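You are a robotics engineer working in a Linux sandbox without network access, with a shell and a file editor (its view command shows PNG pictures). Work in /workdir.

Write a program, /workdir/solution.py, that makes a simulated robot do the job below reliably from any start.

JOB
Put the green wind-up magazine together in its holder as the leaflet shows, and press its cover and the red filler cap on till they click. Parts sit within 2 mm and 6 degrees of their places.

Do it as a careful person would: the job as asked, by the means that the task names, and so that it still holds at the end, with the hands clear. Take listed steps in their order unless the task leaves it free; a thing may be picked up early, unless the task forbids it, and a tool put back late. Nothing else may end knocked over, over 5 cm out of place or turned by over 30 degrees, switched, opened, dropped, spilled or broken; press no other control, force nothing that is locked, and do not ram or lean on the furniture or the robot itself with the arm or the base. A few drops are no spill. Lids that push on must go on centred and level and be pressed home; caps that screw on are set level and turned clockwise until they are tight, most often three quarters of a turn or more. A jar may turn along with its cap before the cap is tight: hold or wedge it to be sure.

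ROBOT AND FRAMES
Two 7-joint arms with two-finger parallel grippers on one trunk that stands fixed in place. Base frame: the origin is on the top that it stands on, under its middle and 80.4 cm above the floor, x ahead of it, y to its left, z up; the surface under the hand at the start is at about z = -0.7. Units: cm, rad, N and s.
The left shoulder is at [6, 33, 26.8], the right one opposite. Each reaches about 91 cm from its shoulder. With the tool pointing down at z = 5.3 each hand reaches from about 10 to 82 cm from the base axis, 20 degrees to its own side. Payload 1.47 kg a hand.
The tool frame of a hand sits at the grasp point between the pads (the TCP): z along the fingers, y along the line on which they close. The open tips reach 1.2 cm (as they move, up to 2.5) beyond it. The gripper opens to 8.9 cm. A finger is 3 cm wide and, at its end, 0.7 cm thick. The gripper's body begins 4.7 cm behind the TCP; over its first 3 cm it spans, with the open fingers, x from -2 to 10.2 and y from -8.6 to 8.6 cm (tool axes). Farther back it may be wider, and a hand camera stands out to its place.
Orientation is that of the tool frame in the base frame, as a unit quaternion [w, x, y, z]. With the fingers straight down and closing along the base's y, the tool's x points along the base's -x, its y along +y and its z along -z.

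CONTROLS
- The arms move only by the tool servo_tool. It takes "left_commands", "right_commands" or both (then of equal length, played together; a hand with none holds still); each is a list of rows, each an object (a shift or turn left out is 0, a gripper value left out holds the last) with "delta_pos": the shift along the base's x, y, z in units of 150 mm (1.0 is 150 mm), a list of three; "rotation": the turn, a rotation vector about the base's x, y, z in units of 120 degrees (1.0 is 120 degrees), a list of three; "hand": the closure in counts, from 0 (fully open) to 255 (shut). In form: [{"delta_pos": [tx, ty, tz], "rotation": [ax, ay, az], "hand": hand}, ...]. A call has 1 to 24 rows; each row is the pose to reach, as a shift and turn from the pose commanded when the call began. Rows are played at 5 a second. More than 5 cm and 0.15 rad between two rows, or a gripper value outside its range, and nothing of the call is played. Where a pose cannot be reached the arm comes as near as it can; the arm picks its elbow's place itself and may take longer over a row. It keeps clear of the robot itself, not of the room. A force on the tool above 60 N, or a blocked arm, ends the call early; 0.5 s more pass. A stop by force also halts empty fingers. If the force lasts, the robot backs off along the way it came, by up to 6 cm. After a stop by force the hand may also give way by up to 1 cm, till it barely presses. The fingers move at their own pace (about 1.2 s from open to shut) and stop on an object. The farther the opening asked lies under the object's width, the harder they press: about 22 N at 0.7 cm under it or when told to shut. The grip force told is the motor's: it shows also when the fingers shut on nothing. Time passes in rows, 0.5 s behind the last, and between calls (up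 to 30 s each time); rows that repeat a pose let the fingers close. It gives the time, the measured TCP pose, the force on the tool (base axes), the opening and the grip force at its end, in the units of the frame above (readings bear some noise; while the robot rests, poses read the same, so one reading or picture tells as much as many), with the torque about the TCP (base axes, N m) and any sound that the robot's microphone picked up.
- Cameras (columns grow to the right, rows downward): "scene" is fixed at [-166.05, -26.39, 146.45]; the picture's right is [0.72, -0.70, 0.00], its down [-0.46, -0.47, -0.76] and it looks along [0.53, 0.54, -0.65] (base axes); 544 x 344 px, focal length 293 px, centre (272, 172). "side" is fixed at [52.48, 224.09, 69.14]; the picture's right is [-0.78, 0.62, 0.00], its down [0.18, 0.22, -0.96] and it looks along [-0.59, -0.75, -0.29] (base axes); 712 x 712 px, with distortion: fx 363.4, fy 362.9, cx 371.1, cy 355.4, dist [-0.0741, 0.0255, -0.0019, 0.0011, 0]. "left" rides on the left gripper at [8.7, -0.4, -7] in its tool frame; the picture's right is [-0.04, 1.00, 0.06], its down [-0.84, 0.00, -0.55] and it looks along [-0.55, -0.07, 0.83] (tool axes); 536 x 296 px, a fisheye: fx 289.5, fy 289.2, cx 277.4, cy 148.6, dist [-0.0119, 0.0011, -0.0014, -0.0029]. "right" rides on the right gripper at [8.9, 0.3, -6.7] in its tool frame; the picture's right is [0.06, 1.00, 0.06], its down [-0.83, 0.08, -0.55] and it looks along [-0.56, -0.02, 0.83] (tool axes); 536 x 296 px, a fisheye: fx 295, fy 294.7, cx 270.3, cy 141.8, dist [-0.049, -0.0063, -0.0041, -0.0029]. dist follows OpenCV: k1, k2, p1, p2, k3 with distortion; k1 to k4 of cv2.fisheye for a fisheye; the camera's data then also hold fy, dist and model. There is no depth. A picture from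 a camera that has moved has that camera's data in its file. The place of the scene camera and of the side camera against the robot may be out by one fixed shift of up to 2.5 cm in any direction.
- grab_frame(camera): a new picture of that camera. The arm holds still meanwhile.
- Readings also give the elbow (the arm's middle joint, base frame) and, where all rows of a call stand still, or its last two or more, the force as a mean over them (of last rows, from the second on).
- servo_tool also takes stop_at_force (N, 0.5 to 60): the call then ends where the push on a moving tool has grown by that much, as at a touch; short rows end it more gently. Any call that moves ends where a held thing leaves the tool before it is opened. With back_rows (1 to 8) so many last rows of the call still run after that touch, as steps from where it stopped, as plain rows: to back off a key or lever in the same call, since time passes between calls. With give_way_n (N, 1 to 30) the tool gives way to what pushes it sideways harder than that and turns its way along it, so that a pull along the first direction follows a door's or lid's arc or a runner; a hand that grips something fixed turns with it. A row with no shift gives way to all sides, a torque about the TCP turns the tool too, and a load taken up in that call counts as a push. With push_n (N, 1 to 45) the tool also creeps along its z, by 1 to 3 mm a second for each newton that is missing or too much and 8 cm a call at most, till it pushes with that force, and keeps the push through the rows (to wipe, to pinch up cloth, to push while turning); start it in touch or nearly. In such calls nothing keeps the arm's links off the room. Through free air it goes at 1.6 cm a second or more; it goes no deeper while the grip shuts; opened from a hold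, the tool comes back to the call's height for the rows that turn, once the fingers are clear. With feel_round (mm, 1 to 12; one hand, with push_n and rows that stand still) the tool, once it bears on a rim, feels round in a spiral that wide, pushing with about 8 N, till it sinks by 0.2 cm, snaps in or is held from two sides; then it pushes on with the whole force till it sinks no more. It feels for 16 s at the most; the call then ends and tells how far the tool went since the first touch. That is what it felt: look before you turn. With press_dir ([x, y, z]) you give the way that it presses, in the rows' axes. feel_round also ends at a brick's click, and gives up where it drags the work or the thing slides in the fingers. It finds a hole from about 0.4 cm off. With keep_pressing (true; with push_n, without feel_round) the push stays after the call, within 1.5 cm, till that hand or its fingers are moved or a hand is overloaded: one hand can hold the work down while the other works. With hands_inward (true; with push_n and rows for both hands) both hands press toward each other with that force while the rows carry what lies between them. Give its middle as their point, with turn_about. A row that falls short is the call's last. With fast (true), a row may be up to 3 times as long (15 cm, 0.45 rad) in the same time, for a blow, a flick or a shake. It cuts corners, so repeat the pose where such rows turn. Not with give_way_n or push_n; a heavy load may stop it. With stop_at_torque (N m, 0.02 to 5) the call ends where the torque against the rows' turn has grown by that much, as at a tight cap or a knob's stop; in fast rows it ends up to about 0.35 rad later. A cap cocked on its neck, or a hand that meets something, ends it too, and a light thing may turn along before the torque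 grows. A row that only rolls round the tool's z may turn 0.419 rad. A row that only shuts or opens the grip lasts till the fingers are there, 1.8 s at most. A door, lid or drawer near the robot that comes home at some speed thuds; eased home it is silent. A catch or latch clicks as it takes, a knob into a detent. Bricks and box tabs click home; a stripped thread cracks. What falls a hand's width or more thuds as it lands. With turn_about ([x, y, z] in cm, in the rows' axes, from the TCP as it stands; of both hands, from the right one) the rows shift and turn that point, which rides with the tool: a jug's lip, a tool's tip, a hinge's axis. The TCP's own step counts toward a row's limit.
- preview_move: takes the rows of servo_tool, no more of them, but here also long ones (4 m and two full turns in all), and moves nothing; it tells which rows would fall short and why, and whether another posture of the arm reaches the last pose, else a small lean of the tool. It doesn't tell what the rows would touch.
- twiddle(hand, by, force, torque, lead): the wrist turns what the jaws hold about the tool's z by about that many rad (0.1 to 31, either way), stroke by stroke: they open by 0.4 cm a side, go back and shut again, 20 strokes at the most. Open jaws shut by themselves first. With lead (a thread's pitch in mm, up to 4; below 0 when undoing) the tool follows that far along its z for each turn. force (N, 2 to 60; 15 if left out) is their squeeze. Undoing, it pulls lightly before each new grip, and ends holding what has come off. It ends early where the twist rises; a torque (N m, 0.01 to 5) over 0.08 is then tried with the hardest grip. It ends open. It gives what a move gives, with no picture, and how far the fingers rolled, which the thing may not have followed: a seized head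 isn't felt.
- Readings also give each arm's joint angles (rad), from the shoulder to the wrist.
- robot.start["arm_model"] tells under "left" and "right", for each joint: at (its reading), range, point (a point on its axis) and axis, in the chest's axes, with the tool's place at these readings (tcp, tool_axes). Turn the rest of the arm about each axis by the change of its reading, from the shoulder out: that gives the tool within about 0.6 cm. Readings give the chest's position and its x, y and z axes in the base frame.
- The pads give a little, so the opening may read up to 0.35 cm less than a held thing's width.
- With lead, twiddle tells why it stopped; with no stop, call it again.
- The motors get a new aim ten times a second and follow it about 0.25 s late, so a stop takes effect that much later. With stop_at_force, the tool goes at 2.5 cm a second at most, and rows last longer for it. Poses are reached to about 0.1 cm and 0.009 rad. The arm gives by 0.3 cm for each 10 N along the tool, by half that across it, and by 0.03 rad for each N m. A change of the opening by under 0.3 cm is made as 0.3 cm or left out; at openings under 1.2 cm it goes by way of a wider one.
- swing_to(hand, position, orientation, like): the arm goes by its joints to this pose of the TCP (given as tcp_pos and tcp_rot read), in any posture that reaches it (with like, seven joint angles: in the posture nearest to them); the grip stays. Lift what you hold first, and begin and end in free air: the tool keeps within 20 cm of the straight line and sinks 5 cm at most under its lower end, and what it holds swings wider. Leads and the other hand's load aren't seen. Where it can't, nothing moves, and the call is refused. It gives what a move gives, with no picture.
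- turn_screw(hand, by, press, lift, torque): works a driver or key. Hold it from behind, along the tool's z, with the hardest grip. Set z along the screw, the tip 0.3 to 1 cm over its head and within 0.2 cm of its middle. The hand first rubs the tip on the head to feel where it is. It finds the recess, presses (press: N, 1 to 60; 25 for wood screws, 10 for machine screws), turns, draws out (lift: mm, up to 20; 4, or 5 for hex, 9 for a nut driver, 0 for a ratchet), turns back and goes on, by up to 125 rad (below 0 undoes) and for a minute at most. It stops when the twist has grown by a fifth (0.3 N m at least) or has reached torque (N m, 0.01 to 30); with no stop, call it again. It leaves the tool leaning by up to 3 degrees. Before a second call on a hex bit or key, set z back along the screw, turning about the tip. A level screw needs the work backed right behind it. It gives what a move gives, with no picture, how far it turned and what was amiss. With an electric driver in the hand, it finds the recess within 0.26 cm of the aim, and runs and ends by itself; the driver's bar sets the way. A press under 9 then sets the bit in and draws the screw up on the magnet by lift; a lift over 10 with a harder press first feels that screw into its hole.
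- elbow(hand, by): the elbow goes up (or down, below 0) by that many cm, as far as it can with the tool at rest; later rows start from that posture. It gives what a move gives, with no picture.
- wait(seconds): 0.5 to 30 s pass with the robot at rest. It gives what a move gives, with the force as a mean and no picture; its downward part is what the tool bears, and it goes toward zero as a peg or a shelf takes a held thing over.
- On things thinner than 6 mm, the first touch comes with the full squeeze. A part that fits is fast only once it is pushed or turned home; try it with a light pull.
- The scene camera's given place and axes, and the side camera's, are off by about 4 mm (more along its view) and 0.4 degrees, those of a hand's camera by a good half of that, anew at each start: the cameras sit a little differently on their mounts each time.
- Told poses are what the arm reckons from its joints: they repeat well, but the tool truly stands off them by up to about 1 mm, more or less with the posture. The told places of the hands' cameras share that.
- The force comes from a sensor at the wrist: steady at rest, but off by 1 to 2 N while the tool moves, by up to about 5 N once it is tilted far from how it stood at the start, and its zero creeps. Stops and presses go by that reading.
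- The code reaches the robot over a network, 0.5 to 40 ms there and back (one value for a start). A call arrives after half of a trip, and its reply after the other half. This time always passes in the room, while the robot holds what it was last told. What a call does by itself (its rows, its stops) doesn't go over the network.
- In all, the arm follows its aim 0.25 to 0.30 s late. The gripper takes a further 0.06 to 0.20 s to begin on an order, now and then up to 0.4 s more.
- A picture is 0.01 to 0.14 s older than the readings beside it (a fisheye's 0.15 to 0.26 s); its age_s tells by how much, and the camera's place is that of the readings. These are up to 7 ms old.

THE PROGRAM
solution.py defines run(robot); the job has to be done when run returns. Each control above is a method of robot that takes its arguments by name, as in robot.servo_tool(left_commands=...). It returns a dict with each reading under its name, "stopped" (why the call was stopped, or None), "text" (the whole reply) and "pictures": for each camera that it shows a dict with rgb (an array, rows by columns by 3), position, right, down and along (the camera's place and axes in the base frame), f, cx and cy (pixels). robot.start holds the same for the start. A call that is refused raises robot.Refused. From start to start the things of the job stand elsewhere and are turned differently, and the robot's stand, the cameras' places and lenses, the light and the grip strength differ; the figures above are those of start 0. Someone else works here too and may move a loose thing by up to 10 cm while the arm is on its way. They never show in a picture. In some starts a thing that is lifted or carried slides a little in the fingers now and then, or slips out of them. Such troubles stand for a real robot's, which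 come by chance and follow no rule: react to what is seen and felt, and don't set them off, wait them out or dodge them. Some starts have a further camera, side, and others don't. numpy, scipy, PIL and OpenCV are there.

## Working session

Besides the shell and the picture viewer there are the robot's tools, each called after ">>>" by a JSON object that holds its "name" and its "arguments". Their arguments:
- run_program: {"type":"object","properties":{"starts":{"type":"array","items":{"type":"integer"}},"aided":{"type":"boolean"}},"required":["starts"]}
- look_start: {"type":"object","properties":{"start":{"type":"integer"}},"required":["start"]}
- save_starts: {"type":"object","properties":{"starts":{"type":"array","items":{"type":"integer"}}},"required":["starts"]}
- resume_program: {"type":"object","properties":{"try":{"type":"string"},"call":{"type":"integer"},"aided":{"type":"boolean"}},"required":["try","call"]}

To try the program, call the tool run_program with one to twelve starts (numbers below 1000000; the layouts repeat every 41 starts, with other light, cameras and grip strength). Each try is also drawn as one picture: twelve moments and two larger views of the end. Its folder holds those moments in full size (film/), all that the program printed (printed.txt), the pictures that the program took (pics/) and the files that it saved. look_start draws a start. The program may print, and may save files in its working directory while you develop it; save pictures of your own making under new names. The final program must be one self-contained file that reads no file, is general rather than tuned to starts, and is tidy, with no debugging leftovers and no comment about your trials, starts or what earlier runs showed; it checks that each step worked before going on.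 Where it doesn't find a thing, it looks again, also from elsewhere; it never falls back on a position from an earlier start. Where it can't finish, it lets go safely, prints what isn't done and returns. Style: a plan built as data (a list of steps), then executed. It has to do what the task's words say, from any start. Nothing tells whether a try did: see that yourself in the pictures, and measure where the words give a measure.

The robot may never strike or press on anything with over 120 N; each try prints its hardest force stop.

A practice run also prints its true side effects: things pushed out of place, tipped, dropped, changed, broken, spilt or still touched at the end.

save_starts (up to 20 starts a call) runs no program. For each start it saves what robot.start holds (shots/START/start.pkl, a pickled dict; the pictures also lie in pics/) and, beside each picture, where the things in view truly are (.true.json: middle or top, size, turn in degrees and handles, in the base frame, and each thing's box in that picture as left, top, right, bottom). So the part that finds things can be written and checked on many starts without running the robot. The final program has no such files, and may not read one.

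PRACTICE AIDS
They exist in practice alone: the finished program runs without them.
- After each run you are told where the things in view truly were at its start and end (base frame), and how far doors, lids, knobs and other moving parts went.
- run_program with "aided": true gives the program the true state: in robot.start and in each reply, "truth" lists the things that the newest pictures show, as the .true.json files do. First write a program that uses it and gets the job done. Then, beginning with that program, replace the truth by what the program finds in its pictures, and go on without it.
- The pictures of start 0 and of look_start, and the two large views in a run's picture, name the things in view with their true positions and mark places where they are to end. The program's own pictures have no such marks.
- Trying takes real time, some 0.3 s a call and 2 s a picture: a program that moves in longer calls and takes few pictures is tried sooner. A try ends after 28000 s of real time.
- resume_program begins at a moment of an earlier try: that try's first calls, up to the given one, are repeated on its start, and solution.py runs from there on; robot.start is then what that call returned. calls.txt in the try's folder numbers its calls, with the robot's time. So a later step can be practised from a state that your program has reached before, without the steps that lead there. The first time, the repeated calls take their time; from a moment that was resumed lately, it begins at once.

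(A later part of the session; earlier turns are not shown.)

>>> {"name": "run_program", "arguments": {"starts": [113,84,85,87,90,91,92,94,95,96,98,99], "aided": true}}

```text
start 113: the program ran to its end; ended at 1686 s after 1051 calls; force stops 0; side effects: none; picture: runs/019_start113/film.png
truly, at the start (base frame, cm): winding wheel middle [19.4, 19.7, -0.1], turned 95.0 degrees; spring drum middle [36.5, 66.0, -0.1], turned 165.0 degrees; idler gear middle [12.8, 51.9, -0.1], turned -122.0 degrees; feed gear middle [37.4, 35.8, -0.1], turned -94.0 degrees; orange feed tube middle [22.2, 26.9, -0.1], turned 24.0 degrees; ballast weight middle [21.5, 64.0, -0.1], turned -12.0 degrees; green magazine cover middle [33.3, 46.7, -0.2], turned -76.0 degrees; red filler cap middle [12.0, 45.1, -0.2], turned 34.0 degrees; yellow pellet bottle middle [37.6, 19.6, 6.2], turned 177.0 degrees; wooden roof middle [3.8, 80.3, 1.3], turned -17.0 degrees; loader leaflet middle [65.2, -6.4, 12.7], turned -83.0 degrees; brass thumb nut middle [28.8, -4.0, 4.2], turned -83.0 degrees; black crank middle [30.1, -11.7, 4.8], turned -83.0 degrees; grey loader cover middle [30.0, -10.5, 3.0], turned -83.0 degrees; blue loader body middle [30.0, -11.1, 2.5], turned -83.0 degrees; brass thumb nut middle [30.3, -17.1, 4.2], turned -83.0 degrees
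truly, at the end (base frame, cm): winding wheel middle [23.0, 50.8, 1.1], turned 17.0 degrees; spring drum middle [23.4, 47.1, 1.1], turned 118.0 degrees; idler gear middle [22.6, 44.3, 1.1], turned -21.0 degrees; feed gear middle [23.9, 42.3, 1.1], turned 171.0 degrees; orange feed tube middle [22.2, 26.9, -0.1], turned 24.0 degrees; ballast weight middle [21.5, 64.0, -0.1], turned -12.0 degrees; green magazine cover middle [33.3, 46.7, -0.2], turned -76.0 degrees; red filler cap middle [12.0, 45.1, -0.2], turned 34.0 degrees
Trying to calibrate the cameras: the right camera could not be calibrated on the holder.
Trying to seat the spring drum: the spring drum does not sit in its place.
Trying to seat the idler gear: the idler gear does not sit in its place.
Trying to seat the feed gear: the feed gear does not sit in its place.
Trying to seat the feed gear: the feed gear does not sit in its place.
Trying to seat the feed gear: the feed gear does not sit in its place.
Trying to seat the feed gear: the feed gear does not sit in its place.
Trying to seat the feed gear: the feed gear is not in the fingers.
Trying to seat the feed gear: the feed gear does not sit in its place.
Trying to seat the feed gear: the feed gear does not sit in its place.
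Trying to seat the feed gear: the feed gear does not sit in its place.
Trying to seat the feed gear: the feed gear does not sit in its place.
Trying to seat the feed gear: the feed gear does not sit in its place.
Not done: seat the feed gear; seat the orange feed tube; seat the ballast weight; lay the cover on; press the cover till it clicks; set the filler cap in; press the filler cap till it clicks.

start 84: the program ran to its end; ended at 2813 s after 1700 calls; force stops 0; side effects: none; picture: runs/019_start84/film.png
truly, at the start (base frame, cm): winding wheel middle [42.9, 14.5, 0.7], turned -38.0 degrees; spring drum middle [18.8, 36.5, 0.7], turned -145.0 degrees; idler gear middle [47.5, 11.2, 0.7], turned -176.0 degrees; feed gear middle [36.6, 37.3, 0.7], turned -159.0 degrees; orange feed tube middle [21.0, -3.6, 0.7], turned 145.0 degrees; ballast weight middle [15.5, 12.7, 0.7], turned -11.0 degrees; green magazine cover middle [35.7, -5.5, 0.6], turned 179.0 degrees; red filler cap middle [16.9, 19.5, 0.6], turned -131.0 degrees; brass thumb nut middle [26.9, -27.0, 4.9], turned -95.0 degrees; green magazine shell middle [31.1, 18.3, 1.7], turned -95.0 degrees; black crank middle [26.7, -34.6, 5.5], turned -95.0 degrees; grey loader cover middle [26.8, -33.5, 3.7], turned -95.0 degrees; magazine leaflet middle [62.5, 9.9, 13.3], turned -94.0 degrees; blue loader body middle [26.7, -34.1, 3.3], turned -95.0 degrees; brass thumb nut middle [25.8, -39.9, 4.9], turned -95.0 degrees; loader leaflet middle [61.0, -36.4, 13.3], turned -95.0 degrees
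truly, at the end (base frame, cm): winding wheel middle [31.7, 25.3, 1.9], turned -60.0 degrees; spring drum middle [31.4, 21.7, 1.9], turned 101.0 degrees; idler gear middle [30.1, 19.2, 1.9], turned -58.0 degrees; feed gear middle [31.0, 17.0, 1.9], turned 129.0 degrees; orange feed tube middle [32.3, 12.4, 1.9], turned -95.0 degrees; ballast weight middle [15.5, 12.7, 0.7], turned -11.0 degrees; green magazine cover middle [35.7, -5.5, 0.6], turned 179.0 degrees; red filler cap middle [16.9, 19.5, 0.6], turned -131.0 degrees
Trying to seat the spring drum: the spring drum does not sit in its place.
Trying to seat the spring drum: the spring drum does not sit in its place.
Trying to seat the winding wheel: the winding wheel does not sit in its place.
Trying to seat the winding wheel: the winding wheel is not where it was seen.
Trying to seat the winding wheel: the fingers could not close on the winding wheel.
Trying to seat the winding wheel: the winding wheel is not where it was seen.
Trying to seat the idler gear: the idler gear does not sit in its place.
Trying to seat the idler gear: the idler gear is not in the fingers.
Trying to seat the idler gear: the idler gear does not sit in its place.
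Trying to seat the feed gear: the feed gear does not sit in its place.
Trying to seat the feed gear: the feed gear does not sit in its place.
Trying to seat the feed gear: the feed gear does not sit in its place.
Trying to seat the feed gear: the feed gear does not sit in its place.
Trying to seat the orange feed tube: the orange feed tube does not sit in its place.
Trying to seat the orange feed tube: the orange feed tube does not sit in its place.
Trying to seat the orange feed tube: the orange feed tube does not sit in its place.
Trying to seat the orange feed tube: the orange feed tube does not sit in its place.
Trying to seat the orange feed tube: the orange feed tube does not sit in its place.
Trying to seat the orange feed tube: the orange feed tube does not sit in its place.
Trying to seat the orange feed tube: the orange feed tube does not sit in its place.
Trying to seat the orange feed tube: the orange feed tube does not sit in its place.
Trying to seat the orange feed tube: the orange feed tube does not sit in its place.
Trying to seat the orange feed tube: the orange feed tube does not sit in its place.
Not done: seat the orange feed tube; seat the ballast weight; lay the cover on; press the cover till it clicks; set the filler cap in; press the filler cap till it clicks.

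start 85: the program ran to its end; ended at 2170 s after 1349 calls; force stops 0; side effects: none; picture: runs/019_start85/film.png
truly, at the start (base frame, cm): winding wheel middle [20.5, 6.0, 0.9], turned -92.0 degrees; spring drum middle [46.7, 2.1, 0.9], turned 48.0 degrees; idler gear middle [38.2, 22.9, 0.9], turned -133.0 degrees; feed gear middle [45.1, 32.1, 0.9], turned 102.0 degrees; orange feed tube middle [11.8, -6.4, 0.9], turned 101.0 degrees; ballast weight middle [45.9, -4.9, 0.9], turned 13.0 degrees; green magazine cover middle [38.3, 11.1, 0.7], turned 95.0 degrees; red filler cap middle [29.9, 28.0, 0.7], turned -109.0 degrees; magazine leaflet middle [62.0, 17.3, 13.9], turned -83.0 degrees; pen pot middle [35.2, -20.5, 5.0], turned -74.0 degrees; green magazine shell middle [27.7, 12.1, 1.9], turned -84.0 degrees; yellow pellet bottle middle [52.9, 53.1, 7.0], turned 120.0 degrees
truly, at the end (base frame, cm): winding wheel middle [26.9, 19.4, 2.1], turned -86.0 degrees; spring drum middle [27.3, 15.6, 2.1], turned -61.0 degrees; feed gear middle [27.8, 10.7, 2.1], turned 115.0 degrees; orange feed tube middle [30.1, 6.1, 2.1], turned -84.0 degrees; ballast weight middle [27.3, 6.3, 2.1], turned -84.0 degrees; green magazine cover middle [27.6, 12.0, 2.7], turned -84.0 degrees; red filler cap middle [28.0, 6.7, 4.0], turned 38.0 degrees
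Trying to seat the orange feed tube: the orange feed tube does not sit in its place.
Trying to seat the orange feed tube: the orange feed tube does not sit in its place.
Trying to seat the orange feed tube: the orange feed tube does not sit in its place.
Trying to seat the orange feed tube: the orange feed tube does not sit in its place.
Trying to seat the orange feed tube: the orange feed tube does not sit in its place.
Trying to seat the orange feed tube: the orange feed tube does not sit in its place.
Trying to seat the orange feed tube: the orange feed tube does not sit in its place.
Trying to seat the orange feed tube: the orange feed tube does not sit in its place.
Trying to set the filler cap in: the red filler cap does not sit in its place.
Trying to set the filler cap in: the red filler cap does not sit in its place.
Trying to set the filler cap in: the red filler cap does not sit in its place.
Trying to set the filler cap in: the red filler cap does not sit in its place.
The magazine is assembled.

start 87: the program ran to its end; ended at 2338 s after 1474 calls; force stops 0; side effects: none; picture: runs/019_start87/film.png
truly, at the start (base frame, cm): winding wheel middle [15.7, 14.2, 0.2], turned -59.0 degrees; spring drum middle [30.7, 36.4, 0.2], turned 67.0 degrees; idler gear middle [41.1, 17.6, 0.2], turned -144.0 degrees; feed gear middle [18.4, 1.7, 0.2], turned 179.0 degrees; orange feed tube middle [17.3, 7.9, 0.2], turned -34.0 degrees; ballast weight middle [43.7, 0.8, 0.2], turned -150.0 degrees; green magazine cover middle [37.3, -14.2, 0.1], turned 90.0 degrees; red filler cap middle [40.4, 25.1, 0.0], turned -22.0 degrees; pen pot middle [44.2, 37.1, 4.5], turned 38.0 degrees; magazine leaflet middle [65.0, 14.8, 13.4], turned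 -91.0 degrees; green magazine shell middle [28.1, 9.3, 1.2], turned -94.0 degrees; wooden roof middle [19.7, 52.0, 1.5], turned 5.0 degrees; yellow pellet bottle middle [40.4, -42.4, 6.6], turned -122.0 degrees
truly, at the end (base frame, cm): winding wheel middle [28.6, 16.6, 1.4], turned -79.0 degrees; spring drum middle [28.4, 12.8, 1.4], turned -44.0 degrees; idler gear middle [27.0, 10.1, 1.4], turned -132.0 degrees; feed gear middle [28.1, 7.9, 1.4], turned 177.0 degrees; orange feed tube middle [29.5, 2.6, 1.4], turned -93.0 degrees; ballast weight middle [26.9, 3.7, 1.4], turned 87.0 degrees; green magazine cover middle [28.1, 9.3, 2.2], turned -94.0 degrees; red filler cap middle [40.4, 25.1, 0.0], turned -22.0 degrees
Trying to seat the spring drum: the spring drum does not sit in its place.
Trying to seat the orange feed tube: the orange feed tube does not sit in its place.
Trying to seat the orange feed tube: the orange feed tube does not sit in its place.
Trying to seat the orange feed tube: the fingers could not close on the orange feed tube.
Trying to seat the orange feed tube: the orange feed tube does not sit in its place.
Trying to seat the orange feed tube: the fingers could not close on the orange feed tube.
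Trying to seat the orange feed tube: the orange feed tube does not sit in its place.
Trying to seat the orange feed tube: the orange feed tube does not sit in its place.
Trying to seat the orange feed tube: the orange feed tube does not sit in its place.
Trying to seat the orange feed tube: the orange feed tube does not sit in its place.
Trying to seat the ballast weight: the ballast weight does not sit in its place.
Trying to seat the ballast weight: the fingers could not close on the ballast weight.
Trying to seat the ballast weight: the fingers could not close on the ballast weight.
Trying to lay the cover on: the green magazine cover does not sit in its place.
Trying to press the cover till it clicks: the green magazine cover did not click.
Trying to press the cover till it clicks: the green magazine cover did not click.
Trying to press the cover till it clicks: the green magazine cover did not click.
Not done: press the cover till it clicks; set the filler cap in; press the filler cap till it clicks.

start 90: the program ran to its end; ended at 1862 s after 1113 calls; force stops 0; side effects: none; picture: runs/019_start90/film.png
truly, at the start (base frame, cm): winding wheel middle [30.7, 18.9, 0.6], turned -60.0 degrees; spring drum middle [41.9, 22.3, 0.6], turned -23.0 degrees; idler gear middle [36.7, 18.2, 0.6], turned 100.0 degrees; feed gear middle [33.9, -18.4, 0.6], turned 173.0 degrees; orange feed tube middle [50.7, -1.0, 0.6], turned 110.0 degrees; ballast weight middle [10.5, 7.3, 0.6], turned 131.0 degrees; green magazine cover middle [41.1, 4.1, 0.4], turned -98.0 degrees; red filler cap middle [17.6, 10.9, 0.4], turned -74.0 degrees; yellow pellet bottle middle [49.1, -23.5, 6.7], turned -11.0 degrees; magazine leaflet middle [65.2,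 10.2, 13.5], turned -92.0 degrees; target rail middle [19.4, 66.5, 0.4], turned 15.0 degrees; green magazine shell middle [30.2, 6.3, 1.5], turned -91.0 degrees; wooden roof middle [15.3, 52.6, 1.7], turned 15.0 degrees; gallery leaflet middle [48.5, 87.1, 13.5], turned -91.0 degrees; red target middle [8.8, 82.0, 3.7], turned -91.0 degrees; yellow target middle [5.0, 78.2, 3.3], turned -66.0 degrees
truly, at the end (base frame, cm): winding wheel middle [30.3, 13.4, 1.7], turned -57.0 degrees; spring drum middle [30.2, 9.8, 1.7], turned -24.0 degrees; idler gear middle [29.1, 7.1, 1.7], turned 99.0 degrees; feed gear middle [30.2, 5.1, 1.7], turned 67.0 degrees; orange feed tube middle [31.8, 0.6, 1.7], turned -91.0 degrees; ballast weight middle [10.5, 7.3, 0.6], turned 131.0 degrees; green magazine cover middle [41.1, 4.1, 0.4], turned -98.0 degrees; red filler cap middle [17.6, 10.9, 0.4], turned -74.0 degrees
Trying to seat the winding wheel: the winding wheel is not where it was seen.
Trying to seat the feed gear: the feed gear does not sit in its place.
Trying to seat the feed gear: the feed gear does not sit in its place.
Trying to seat the feed gear: the feed gear does not sit in its place.
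Trying to seat the orange feed tube: the orange feed tube does not sit in its place.
Trying to seat the orange feed tube: the orange feed tube does not sit in its place.
Trying to seat the orange feed tube: the orange feed tube does not sit in its place.
Trying to seat the orange feed tube: the orange feed tube does not sit in its place.
Trying to seat the orange feed tube: the orange feed tube does not sit in its place.
Trying to seat the orange feed tube: the orange feed tube does not sit in its place.
Trying to seat the orange feed tube: the orange feed tube does not sit in its place.
Trying to seat the orange feed tube: the orange feed tube does not sit in its place.
Trying to seat the orange feed tube: the orange feed tube does not sit in its place.
Trying to seat the orange feed tube: the orange feed tube does not sit in its place.
Not done: seat the orange feed tube; seat the ballast weight; lay the cover on; press the cover till it clicks; set the filler cap in; press the filler cap till it clicks.

start 91: the program ran to its end; ended at 1733 s after 1076 calls; force stops 0; side effects: none; picture: runs/019_start91/film.png
truly, at the start (base frame, cm): winding wheel middle [6.8, 13.9, 0.4], turned 25.0 degrees; spring drum middle [21.7, 2.4, 0.4], turned 139.0 degrees; idler gear middle [41.6, 15.5, 0.4], turned -53.0 degrees; feed gear middle [13.9, 9.4, 0.4], turned 83.0 degrees; orange feed tube middle [43.3, 25.2, 0.4], turned 97.0 degrees; ballast weight middle [25.3, -14.0, 0.4], turned -67.0 degrees; green magazine cover middle [27.2, 22.2, 0.2], turned -168.0 degrees; red filler cap middle [12.8, -1.0, 0.2], turned -170.0 degrees; green magazine shell middle [29.9, 2.4, 1.5], turned -97.0 degrees; yellow pellet bottle middle [39.8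, -14.0, 6.7], turned 40.0 degrees; magazine leaflet middle [63.2, -4.2, 13.8], turned -99.0 degrees; wooden roof middle [24.9, 54.2, 1.5], turned 1.0 degrees; target rail middle [30.8, 68.6, 0.2], turned 6.0 degrees; pen pot middle [60.1, 36.5, 4.6], turned -63.0 degrees; black clamp nut middle [11.3, 66.2, 0.5], turned -72.0 degrees
truly, at the end (base frame, cm): winding wheel middle [30.7, 9.5, 1.7], turned -9.0 degrees; spring drum middle [30.3, 5.9, 1.7], turned 28.0 degrees; idler gear middle [28.8, 3.3, 1.7], turned -44.0 degrees; feed gear middle [29.7, 1.1, 1.7], turned 57.0 degrees; orange feed tube middle [31.0, -3.7, 1.7], turned -96.0 degrees; ballast weight middle [28.5, -3.0, 1.7], turned 84.0 degrees; green magazine cover middle [29.9, 2.4, 2.3], turned -97.0 degrees; red filler cap middle [29.1, -2.7, 3.7], turned 139.0 degrees
Trying to seat the spring drum: the spring drum does not sit in its place.
Trying to seat the orange feed tube: the orange feed tube does not sit in its place.
Trying to seat the orange feed tube: the orange feed tube does not sit in its place.
Trying to seat the orange feed tube: the orange feed tube does not sit in its place.
Trying to seat the orange feed tube: the orange feed tube does not sit in its place.
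Trying to seat the orange feed tube: the orange feed tube does not sit in its place.
Trying to seat the orange feed tube: the orange feed tube does not sit in its place.
Trying to set the filler cap in: the red filler cap does not sit in its place.
Trying to set the filler cap in: the red filler cap does not sit in its place.
The magazine is assembled.

start 92: the program ran to its end; ended at 2327 s after 1466 calls; force stops 0; side effects: none; picture: runs/019_start92/film.png
truly, at the start (base frame, cm): winding wheel middle [33.7, 28.7, 0.6], turned 128.0 degrees; spring drum middle [27.3, -9.8, 0.6], turned 111.0 degrees; idler gear middle [40.7, 42.0, 0.6], turned -24.0 degrees; feed gear middle [43.0, 18.0, 0.6], turned -15.0 degrees; orange feed tube middle [22.9, 34.5, 0.6], turned 119.0 degrees; ballast weight middle [17.7, -5.8, 0.6], turned -150.0 degrees; green magazine cover middle [41.4, -2.7, 0.4], turned -15.0 degrees; red filler cap middle [16.8, 15.3, 0.4], turned 166.0 degrees; magazine leaflet middle [62.5, 13.0, 13.3], turned -89.0 degrees; green magazine shell middle [26.9, 12.9, 1.6], turned -87.0 degrees; yellow pellet bottle middle [44.6, -25.8, 6.7], turned -174.0 degrees; wooden roof middle [8.8, 55.3, 1.7], turned 8.0 degrees; target rail middle [13.7, 73.3, 0.3], turned 4.0 degrees
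truly, at the end (base frame, cm): orange feed tube middle [29.1, 6.5, 1.8], turned -87.0 degrees; ballast weight middle [26.2, 6.9, 1.8], turned -87.0 degrees; green magazine cover middle [26.9, 12.9, 2.5], turned -87.0 degrees; red filler cap middle [16.8, 15.3, 0.4], turned 166.0 degrees
Trying to seat the feed gear: the feed gear does not sit in its place.
Trying to seat the feed gear: the feed gear does not sit in its place.
Trying to seat the feed gear: the feed gear does not sit in its place.
Trying to seat the orange feed tube: the orange feed tube does not sit in its place.
Trying to seat the orange feed tube: the orange feed tube does not sit in its place.
Trying to seat the orange feed tube: the orange feed tube does not sit in its place.
Trying to seat the orange feed tube: the orange feed tube does not sit in its place.
Trying to seat the orange feed tube: the orange feed tube does not sit in its place.
Trying to seat the orange feed tube: the orange feed tube does not sit in its place.
Trying to seat the orange feed tube: the orange feed tube does not sit in its place.
Trying to set the filler cap in: the red filler cap is not where it was seen.
Trying to set the filler cap in: the red filler cap was not found.
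Trying to set the filler cap in: the red filler cap is not where it was seen.
Trying to set the filler cap in: the red filler cap was not found.
Trying to set the filler cap in: the red filler cap is not where it was seen.
Trying to set the filler cap in: the red filler cap was not found.
Trying to set the filler cap in: the red filler cap was not found.
Trying to set the filler cap in: the red filler cap is not where it was seen.
Trying to set the filler cap in: the red filler cap was not found.
Trying to set the filler cap in: the red filler cap is not where it was seen.
Not done: set the filler cap in; press the filler cap till it clicks.

start 94: the program ran to its end; ended at 1142 s after 696 calls; force stops 0; side effects: none; picture: runs/019_start94/film.png
truly, at the start (base frame, cm): winding wheel middle [38.2, 18.6, 0.5], turned 136.0 degrees; spring drum middle [39.6, 52.4, 0.5], turned -85.0 degrees; idler gear middle [14.8, 51.9, 0.5], turned -2.0 degrees; feed gear middle [46.3, 43.8, 0.5], turned -176.0 degrees; orange feed tube middle [24.5, 40.3, 0.5], turned 174.0 degrees; ballast weight middle [49.3, 53.2, 0.5], turned -168.0 degrees; green magazine cover middle [43.3, 6.0, 0.4], turned -73.0 degrees; red filler cap middle [31.1, 47.2, 0.4], turned 141.0 degrees; black clamp nut middle [10.1, 90.8, 0.7], turned -65.0 degrees; pen pot middle [63.7, 6.2, 4.7], turned -118.0 degrees; wooden roof middle [27.2, 76.2, 1.8], turned -25.0 degrees; brass thumb nut middle [29.2, -13.4, 4.7], turned -95.0 degrees; black clamp nut middle [6.9, 97.3, 0.7], turned -134.0 degrees; loader leaflet middle [64.0, -23.0, 12.8], turned -95.0 degrees; black crank middle [28.9, -21.1, 5.4], turned -95.0 degrees; target rail middle [27.8, 91.6, 0.4],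 turned -12.0 degrees
truly, at the end (base frame, cm): winding wheel middle [38.2, 18.6, 0.5], turned 136.0 degrees; spring drum middle [34.0, 37.2, 1.7], turned -65.0 degrees; idler gear middle [14.8, 51.9, 0.5], turned -2.0 degrees; feed gear middle [46.3, 43.8, 0.5], turned -176.0 degrees; orange feed tube middle [24.5, 40.3, 0.5], turned 174.0 degrees; ballast weight middle [49.3, 53.2, 0.5], turned -168.0 degrees; green magazine cover middle [43.3, 6.0, 0.4], turned -73.0 degrees; red filler cap middle [31.1, 47.2, 0.4], turned 141.0 degrees
Trying to seat the spring drum: the spring drum does not sit in its place.
Trying to seat the spring drum: the spring drum does not sit in its place.
Trying to seat the spring drum: the spring drum does not sit in its place.
Trying to seat the spring drum: the spring drum does not sit in its place.
Trying to seat the spring drum: the spring drum does not sit in its place.
Trying to seat the spring drum: the spring drum does not sit in its place.
Trying to seat the spring drum: the spring drum does not sit in its place.
Trying to seat the spring drum: the spring drum does not sit in its place.
Trying to seat the spring drum: the spring drum is not where it was seen.
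Trying to seat the spring drum: the spring drum does not sit in its place.
Not done: seat the spring drum; seat the winding wheel; seat the idler gear; seat the feed gear; seat the orange feed tube; seat the ballast weight; lay the cover on; press the cover till it clicks; set the filler cap in; press the filler cap till it clicks.

start 95: the program ran to its end; ended at 780 s after 481 calls; force stops 0; side effects: none; picture: runs/019_start95/film.png
truly, at the start (base frame, cm): winding wheel middle [47.0, -10.2, 0.9], turned 97.0 degrees; spring drum middle [39.2, 13.9, 0.9], turned -72.0 degrees; idler gear middle [44.1, 15.8, 0.9], turned -98.0 degrees; feed gear middle [33.5, 35.2, 0.9], turned -174.0 degrees; orange feed tube middle [9.7, -8.6, 0.9], turned 87.0 degrees; ballast weight middle [41.8, -0.2, 0.9], turned 161.0 degrees; green magazine cover middle [40.5, 28.3, 0.7], turned 90.0 degrees; red filler cap middle [19.0, -2.4, 0.7], turned -5.0 degrees; magazine leaflet middle [62.0, 14.2, 14.0], turned -88.0 degrees; green magazine shell middle [28.8, 10.9, 1.8], turned -88.0 degrees; brass thumb nut middle [29.7, -36.1, 4.9], turned -88.0 degrees; pen pot middle [42.9, 51.5, 5.0], turned -101.0 degrees; loader leaflet middle [65.0, -41.4, 14.0], turned -88.0 degrees; black crank middle [30.3, -43.5, 5.5], turned -88.0 degrees; grey loader cover middle [30.3, -42.4, 3.8], turned -88.0 degrees; blue loader body middle [30.3, -43.0, 3.3], turned -88.0 degrees
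truly, at the end (base frame, cm): winding wheel middle [34.7, 12.9, 1.2], turned -96.0 degrees; spring drum middle [28.7, 14.3, 2.0], turned -99.0 degrees; feed gear middle [33.5, 35.2, 0.9], turned -174.0 degrees; orange feed tube middle [9.7, -8.6, 0.9], turned 87.0 degrees; ballast weight middle [41.8, -0.2, 0.9], turned 161.0 degrees; green magazine cover middle [40.5, 28.3, 0.7], turned 90.0 degrees; red filler cap middle [19.0, -2.4, 0.7], turned -5.0 degrees
Trying to seat the spring drum: the spring drum does not sit in its place.
Trying to seat the winding wheel: the winding wheel is not in the fingers.
Trying to seat the winding wheel: the winding wheel was not found.
Trying to seat the winding wheel: the winding wheel is not where it was seen.
Trying to seat the winding wheel: the winding wheel is not where it was seen.
Trying to seat the winding wheel: the winding wheel is not where it was seen.
Trying to seat the winding wheel: the winding wheel is not where it was seen.
Trying to seat the winding wheel: the winding wheel is not where it was seen.
Trying to seat the winding wheel: the winding wheel is not where it was seen.
Trying to seat the winding wheel: the winding wheel is not where it was seen.
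Trying to seat the winding wheel: the winding wheel is not where it was seen.
Not done: seat the winding wheel; seat the idler gear; seat the feed gear; seat the orange feed tube; seat the ballast weight; lay the cover on; press the cover till it clicks; set the filler cap in; press the filler cap till it clicks.

start 96: the program ran to its end; ended at 1716 s after 1089 calls; force stops 0; side effects: none; picture: runs/019_start96/film.png
truly, at the start (base frame, cm): winding wheel middle [11.3, -12.3, 0.2], turned -61.0 degrees; spring drum middle [12.3, 19.9, 0.2], turned -175.0 degrees; idler gear middle [8.4, 12.3, 0.2], turned 104.0 degrees; feed gear middle [30.2, 31.1, 0.2], turned -48.0 degrees; orange feed tube middle [47.3, 0.4, 0.2], turned -4.0 degrees; ballast weight middle [41.6, 16.0, 0.2], turned 129.0 degrees; green magazine cover middle [34.9, -15.1, 0.1], turned -156.0 degrees; red filler cap middle [14.8, 5.3, 0.1], turned -29.0 degrees; yellow pellet bottle middle [48.8, -26.7, 6.6], turned 29.0 degrees; green magazine shell middle [27.3, 7.7, 1.2], turned -94.0 degrees; magazine leaflet middle [63.2, 5.1, 12.4], turned -94.0 degrees; pen pot middle [45.8, 36.1, 4.5], turned 150.0 degrees; brass thumb nut middle [23.1, -44.9, 4.5], turned -94.0 degrees; loader leaflet middle [58.9, -54.3, 12.4], turned -94.0 degrees
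truly, at the end (base frame, cm): winding wheel middle [27.9, 14.9, 1.4], turned -93.0 degrees; spring drum middle [27.6, 11.2, 1.4], turned -24.0 degrees; orange feed tube middle [28.7, 1.4, 1.4], turned -94.0 degrees; green magazine cover middle [27.4, 7.6, 2.0], turned -94.0 degrees; red filler cap middle [26.8, 2.4, 3.2], turned -17.0 degrees
Trying to seat the spring drum: the spring drum does not sit in its place.
Trying to seat the spring drum: the spring drum is not where it was seen.
Trying to seat the spring drum: the spring drum was not found.
Trying to seat the spring drum: the spring drum does not sit in its place.
Trying to seat the spring drum: the spring drum does not sit in its place.
Trying to seat the spring drum: the spring drum is not in the fingers.
Trying to seat the spring drum: the spring drum does not sit in its place.
Trying to seat the orange feed tube: the orange feed tube does not sit in its place.
Trying to seat the orange feed tube: the fingers could not close on the orange feed tube.
Trying to seat the orange feed tube: the orange feed tube does not sit in its place.
Trying to seat the orange feed tube: the fingers could not close on the orange feed tube.
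Trying to seat the orange feed tube: the fingers could not close on the orange feed tube.
The magazine is assembled.

start 98: the program ran to its end; ended at 1561 s after 977 calls; force stops 0; side effects: none; picture: runs/019_start98/film.png
truly, at the start (base frame, cm): winding wheel middle [13.3, -10.2, 0.5], turned -170.0 degrees; spring drum middle [22.9, 26.8, 0.5], turned -141.0 degrees; idler gear middle [15.7, 15.8, 0.5], turned -127.0 degrees; feed gear middle [40.5, 8.5, 0.5], turned -39.0 degrees; orange feed tube middle [33.8, -1.8, 0.5], turned 167.0 degrees; ballast weight middle [32.8, 10.3, 0.5], turned -41.0 degrees; green magazine cover middle [32.8, 28.9, 0.4], turned 58.0 degrees; red filler cap middle [36.5, -12.1, 0.4], turned -94.0 degrees; magazine leaflet middle [57.9, 10.6, 12.8], turned -87.0 degrees; pen pot middle [39.1, -27.9, 4.5], turned 60.0 degrees; green magazine shell middle [25.9, 6.7, 1.4], turned -86.0 degrees; wooden roof middle [14.8, 50.4, 1.6], turned -5.0 degrees
truly, at the end (base frame, cm): winding wheel middle [25.4, 13.1, 1.6], turned -121.0 degrees; spring drum middle [25.7, 9.8, 1.6], turned -69.0 degrees; idler gear middle [15.7, 15.8, 0.5], turned -127.0 degrees; feed gear middle [40.5, 8.5, 0.5], turned -39.0 degrees; orange feed tube middle [33.8, -1.8, 0.5], turned 167.0 degrees; ballast weight middle [32.8, 10.3, 0.5], turned -41.0 degrees; green magazine cover middle [32.8, 28.9, 0.4], turned 58.0 degrees; red filler cap middle [36.5, -12.1, 0.4], turned -94.0 degrees
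Trying to seat the spring drum: the spring drum does not sit in its place.
Trying to seat the spring drum: the spring drum does not sit in its place.
Trying to seat the spring drum: the spring drum does not sit in its place.
Trying to seat the spring drum: the spring drum does not sit in its place.
Trying to seat the spring drum: the spring drum does not sit in its place.
Trying to seat the spring drum: the spring drum does not sit in its place.
Trying to seat the spring drum: the spring drum does not sit in its place.
Trying to seat the winding wheel: the winding wheel does not sit in its place.
Trying to seat the winding wheel: the winding wheel was not found.
Trying to seat the winding wheel: the winding wheel was not found.
Trying to seat the winding wheel: the winding wheel is not where it was seen.
Trying to seat the winding wheel: the winding wheel was not found.
Trying to seat the winding wheel: no hand has room to take the winding wheel.
Trying to seat the winding wheel: the winding wheel was not found.
Trying to seat the winding wheel: the winding wheel is not where it was seen.
Trying to seat the winding wheel: the winding wheel was not found.
Trying to seat the winding wheel: the winding wheel is not where it was seen.
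Not done: seat the winding wheel; seat the idler gear; seat the feed gear; seat the orange feed tube; seat the ballast weight; lay the cover on; press the cover till it clicks; set the filler cap in; press the filler cap till it clicks.

start 99: the program ran to its end; ended at 1698 s after 1074 calls; force stops 0; side effects: none; picture: runs/019_start99/film.png
truly, at the start (base frame, cm): winding wheel middle [13.5, -2.2, 0.5], turned -101.0 degrees; spring drum middle [32.2, 28.3, 0.5], turned 66.0 degrees; idler gear middle [12.3, 18.9, 0.5], turned -50.0 degrees; feed gear middle [43.0, 28.2, 0.5], turned 149.0 degrees; orange feed tube middle [38.1, 6.0, 0.5], turned 120.0 degrees; ballast weight middle [24.6, -13.6, 0.6], turned 160.0 degrees; green magazine cover middle [34.9, -11.5, 0.4], turned 72.0 degrees; red filler cap middle [4.5, -13.2, 0.4], turned 25.0 degrees; magazine leaflet middle [54.6, -3.2, 13.6], turned -95.0 degrees; yellow pellet bottle middle [37.7, 18.5, 6.6], turned 80.0 degrees; pen pot middle [54.4, 40.2, 4.7], turned -46.0 degrees; green magazine shell middle [25.1, 3.0, 1.6], turned -96.0 degrees
truly, at the end (base frame, cm): winding wheel middle [25.9, 10.2, 1.8], turned -84.0 degrees; spring drum middle [25.5, 6.5, 1.8], turned 75.0 degrees; idler gear middle [24.1, 3.9, 1.8], turned 25.0 degrees; feed gear middle [25.0, 1.7, 1.8], turned 158.0 degrees; orange feed tube middle [26.3, -3.1, 1.8], turned -96.0 degrees; ballast weight middle [24.6, -13.6, 0.6], turned 160.0 degrees; green magazine cover middle [34.9, -11.5, 0.4], turned 72.0 degrees; red filler cap middle [4.5, -13.2, 0.4], turned 25.0 degrees
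Trying to seat the winding wheel: the winding wheel is not in the fingers.
Trying to seat the winding wheel: the winding wheel does not sit in its place.
Trying to seat the winding wheel: the winding wheel is not where it was seen.
Trying to seat the idler gear: the idler gear does not sit in its place.
Trying to seat the orange feed tube: the orange feed tube does not sit in its place.
Trying to seat the orange feed tube: the orange feed tube does not sit in its place.
Trying to seat the orange feed tube: the orange feed tube is not in the fingers.
Trying to seat the orange feed tube: the orange feed tube does not sit in its place.
Trying to seat the orange feed tube: the orange feed tube does not sit in its place.
Trying to seat the orange feed tube: the orange feed tube does not sit in its place.
Trying to seat the orange feed tube: the orange feed tube is not where it was seen.
Trying to seat the orange feed tube: the orange feed tube does not sit in its place.
Trying to seat the orange feed tube: the fingers could not close on the orange feed tube.
Trying to seat the orange feed tube: the fingers could not close on the orange feed tube.
Not done: seat the orange feed tube; seat the ballast weight; lay the cover on; press the cover till it clicks; set the filler cap in; press the filler cap till it clicks.
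```

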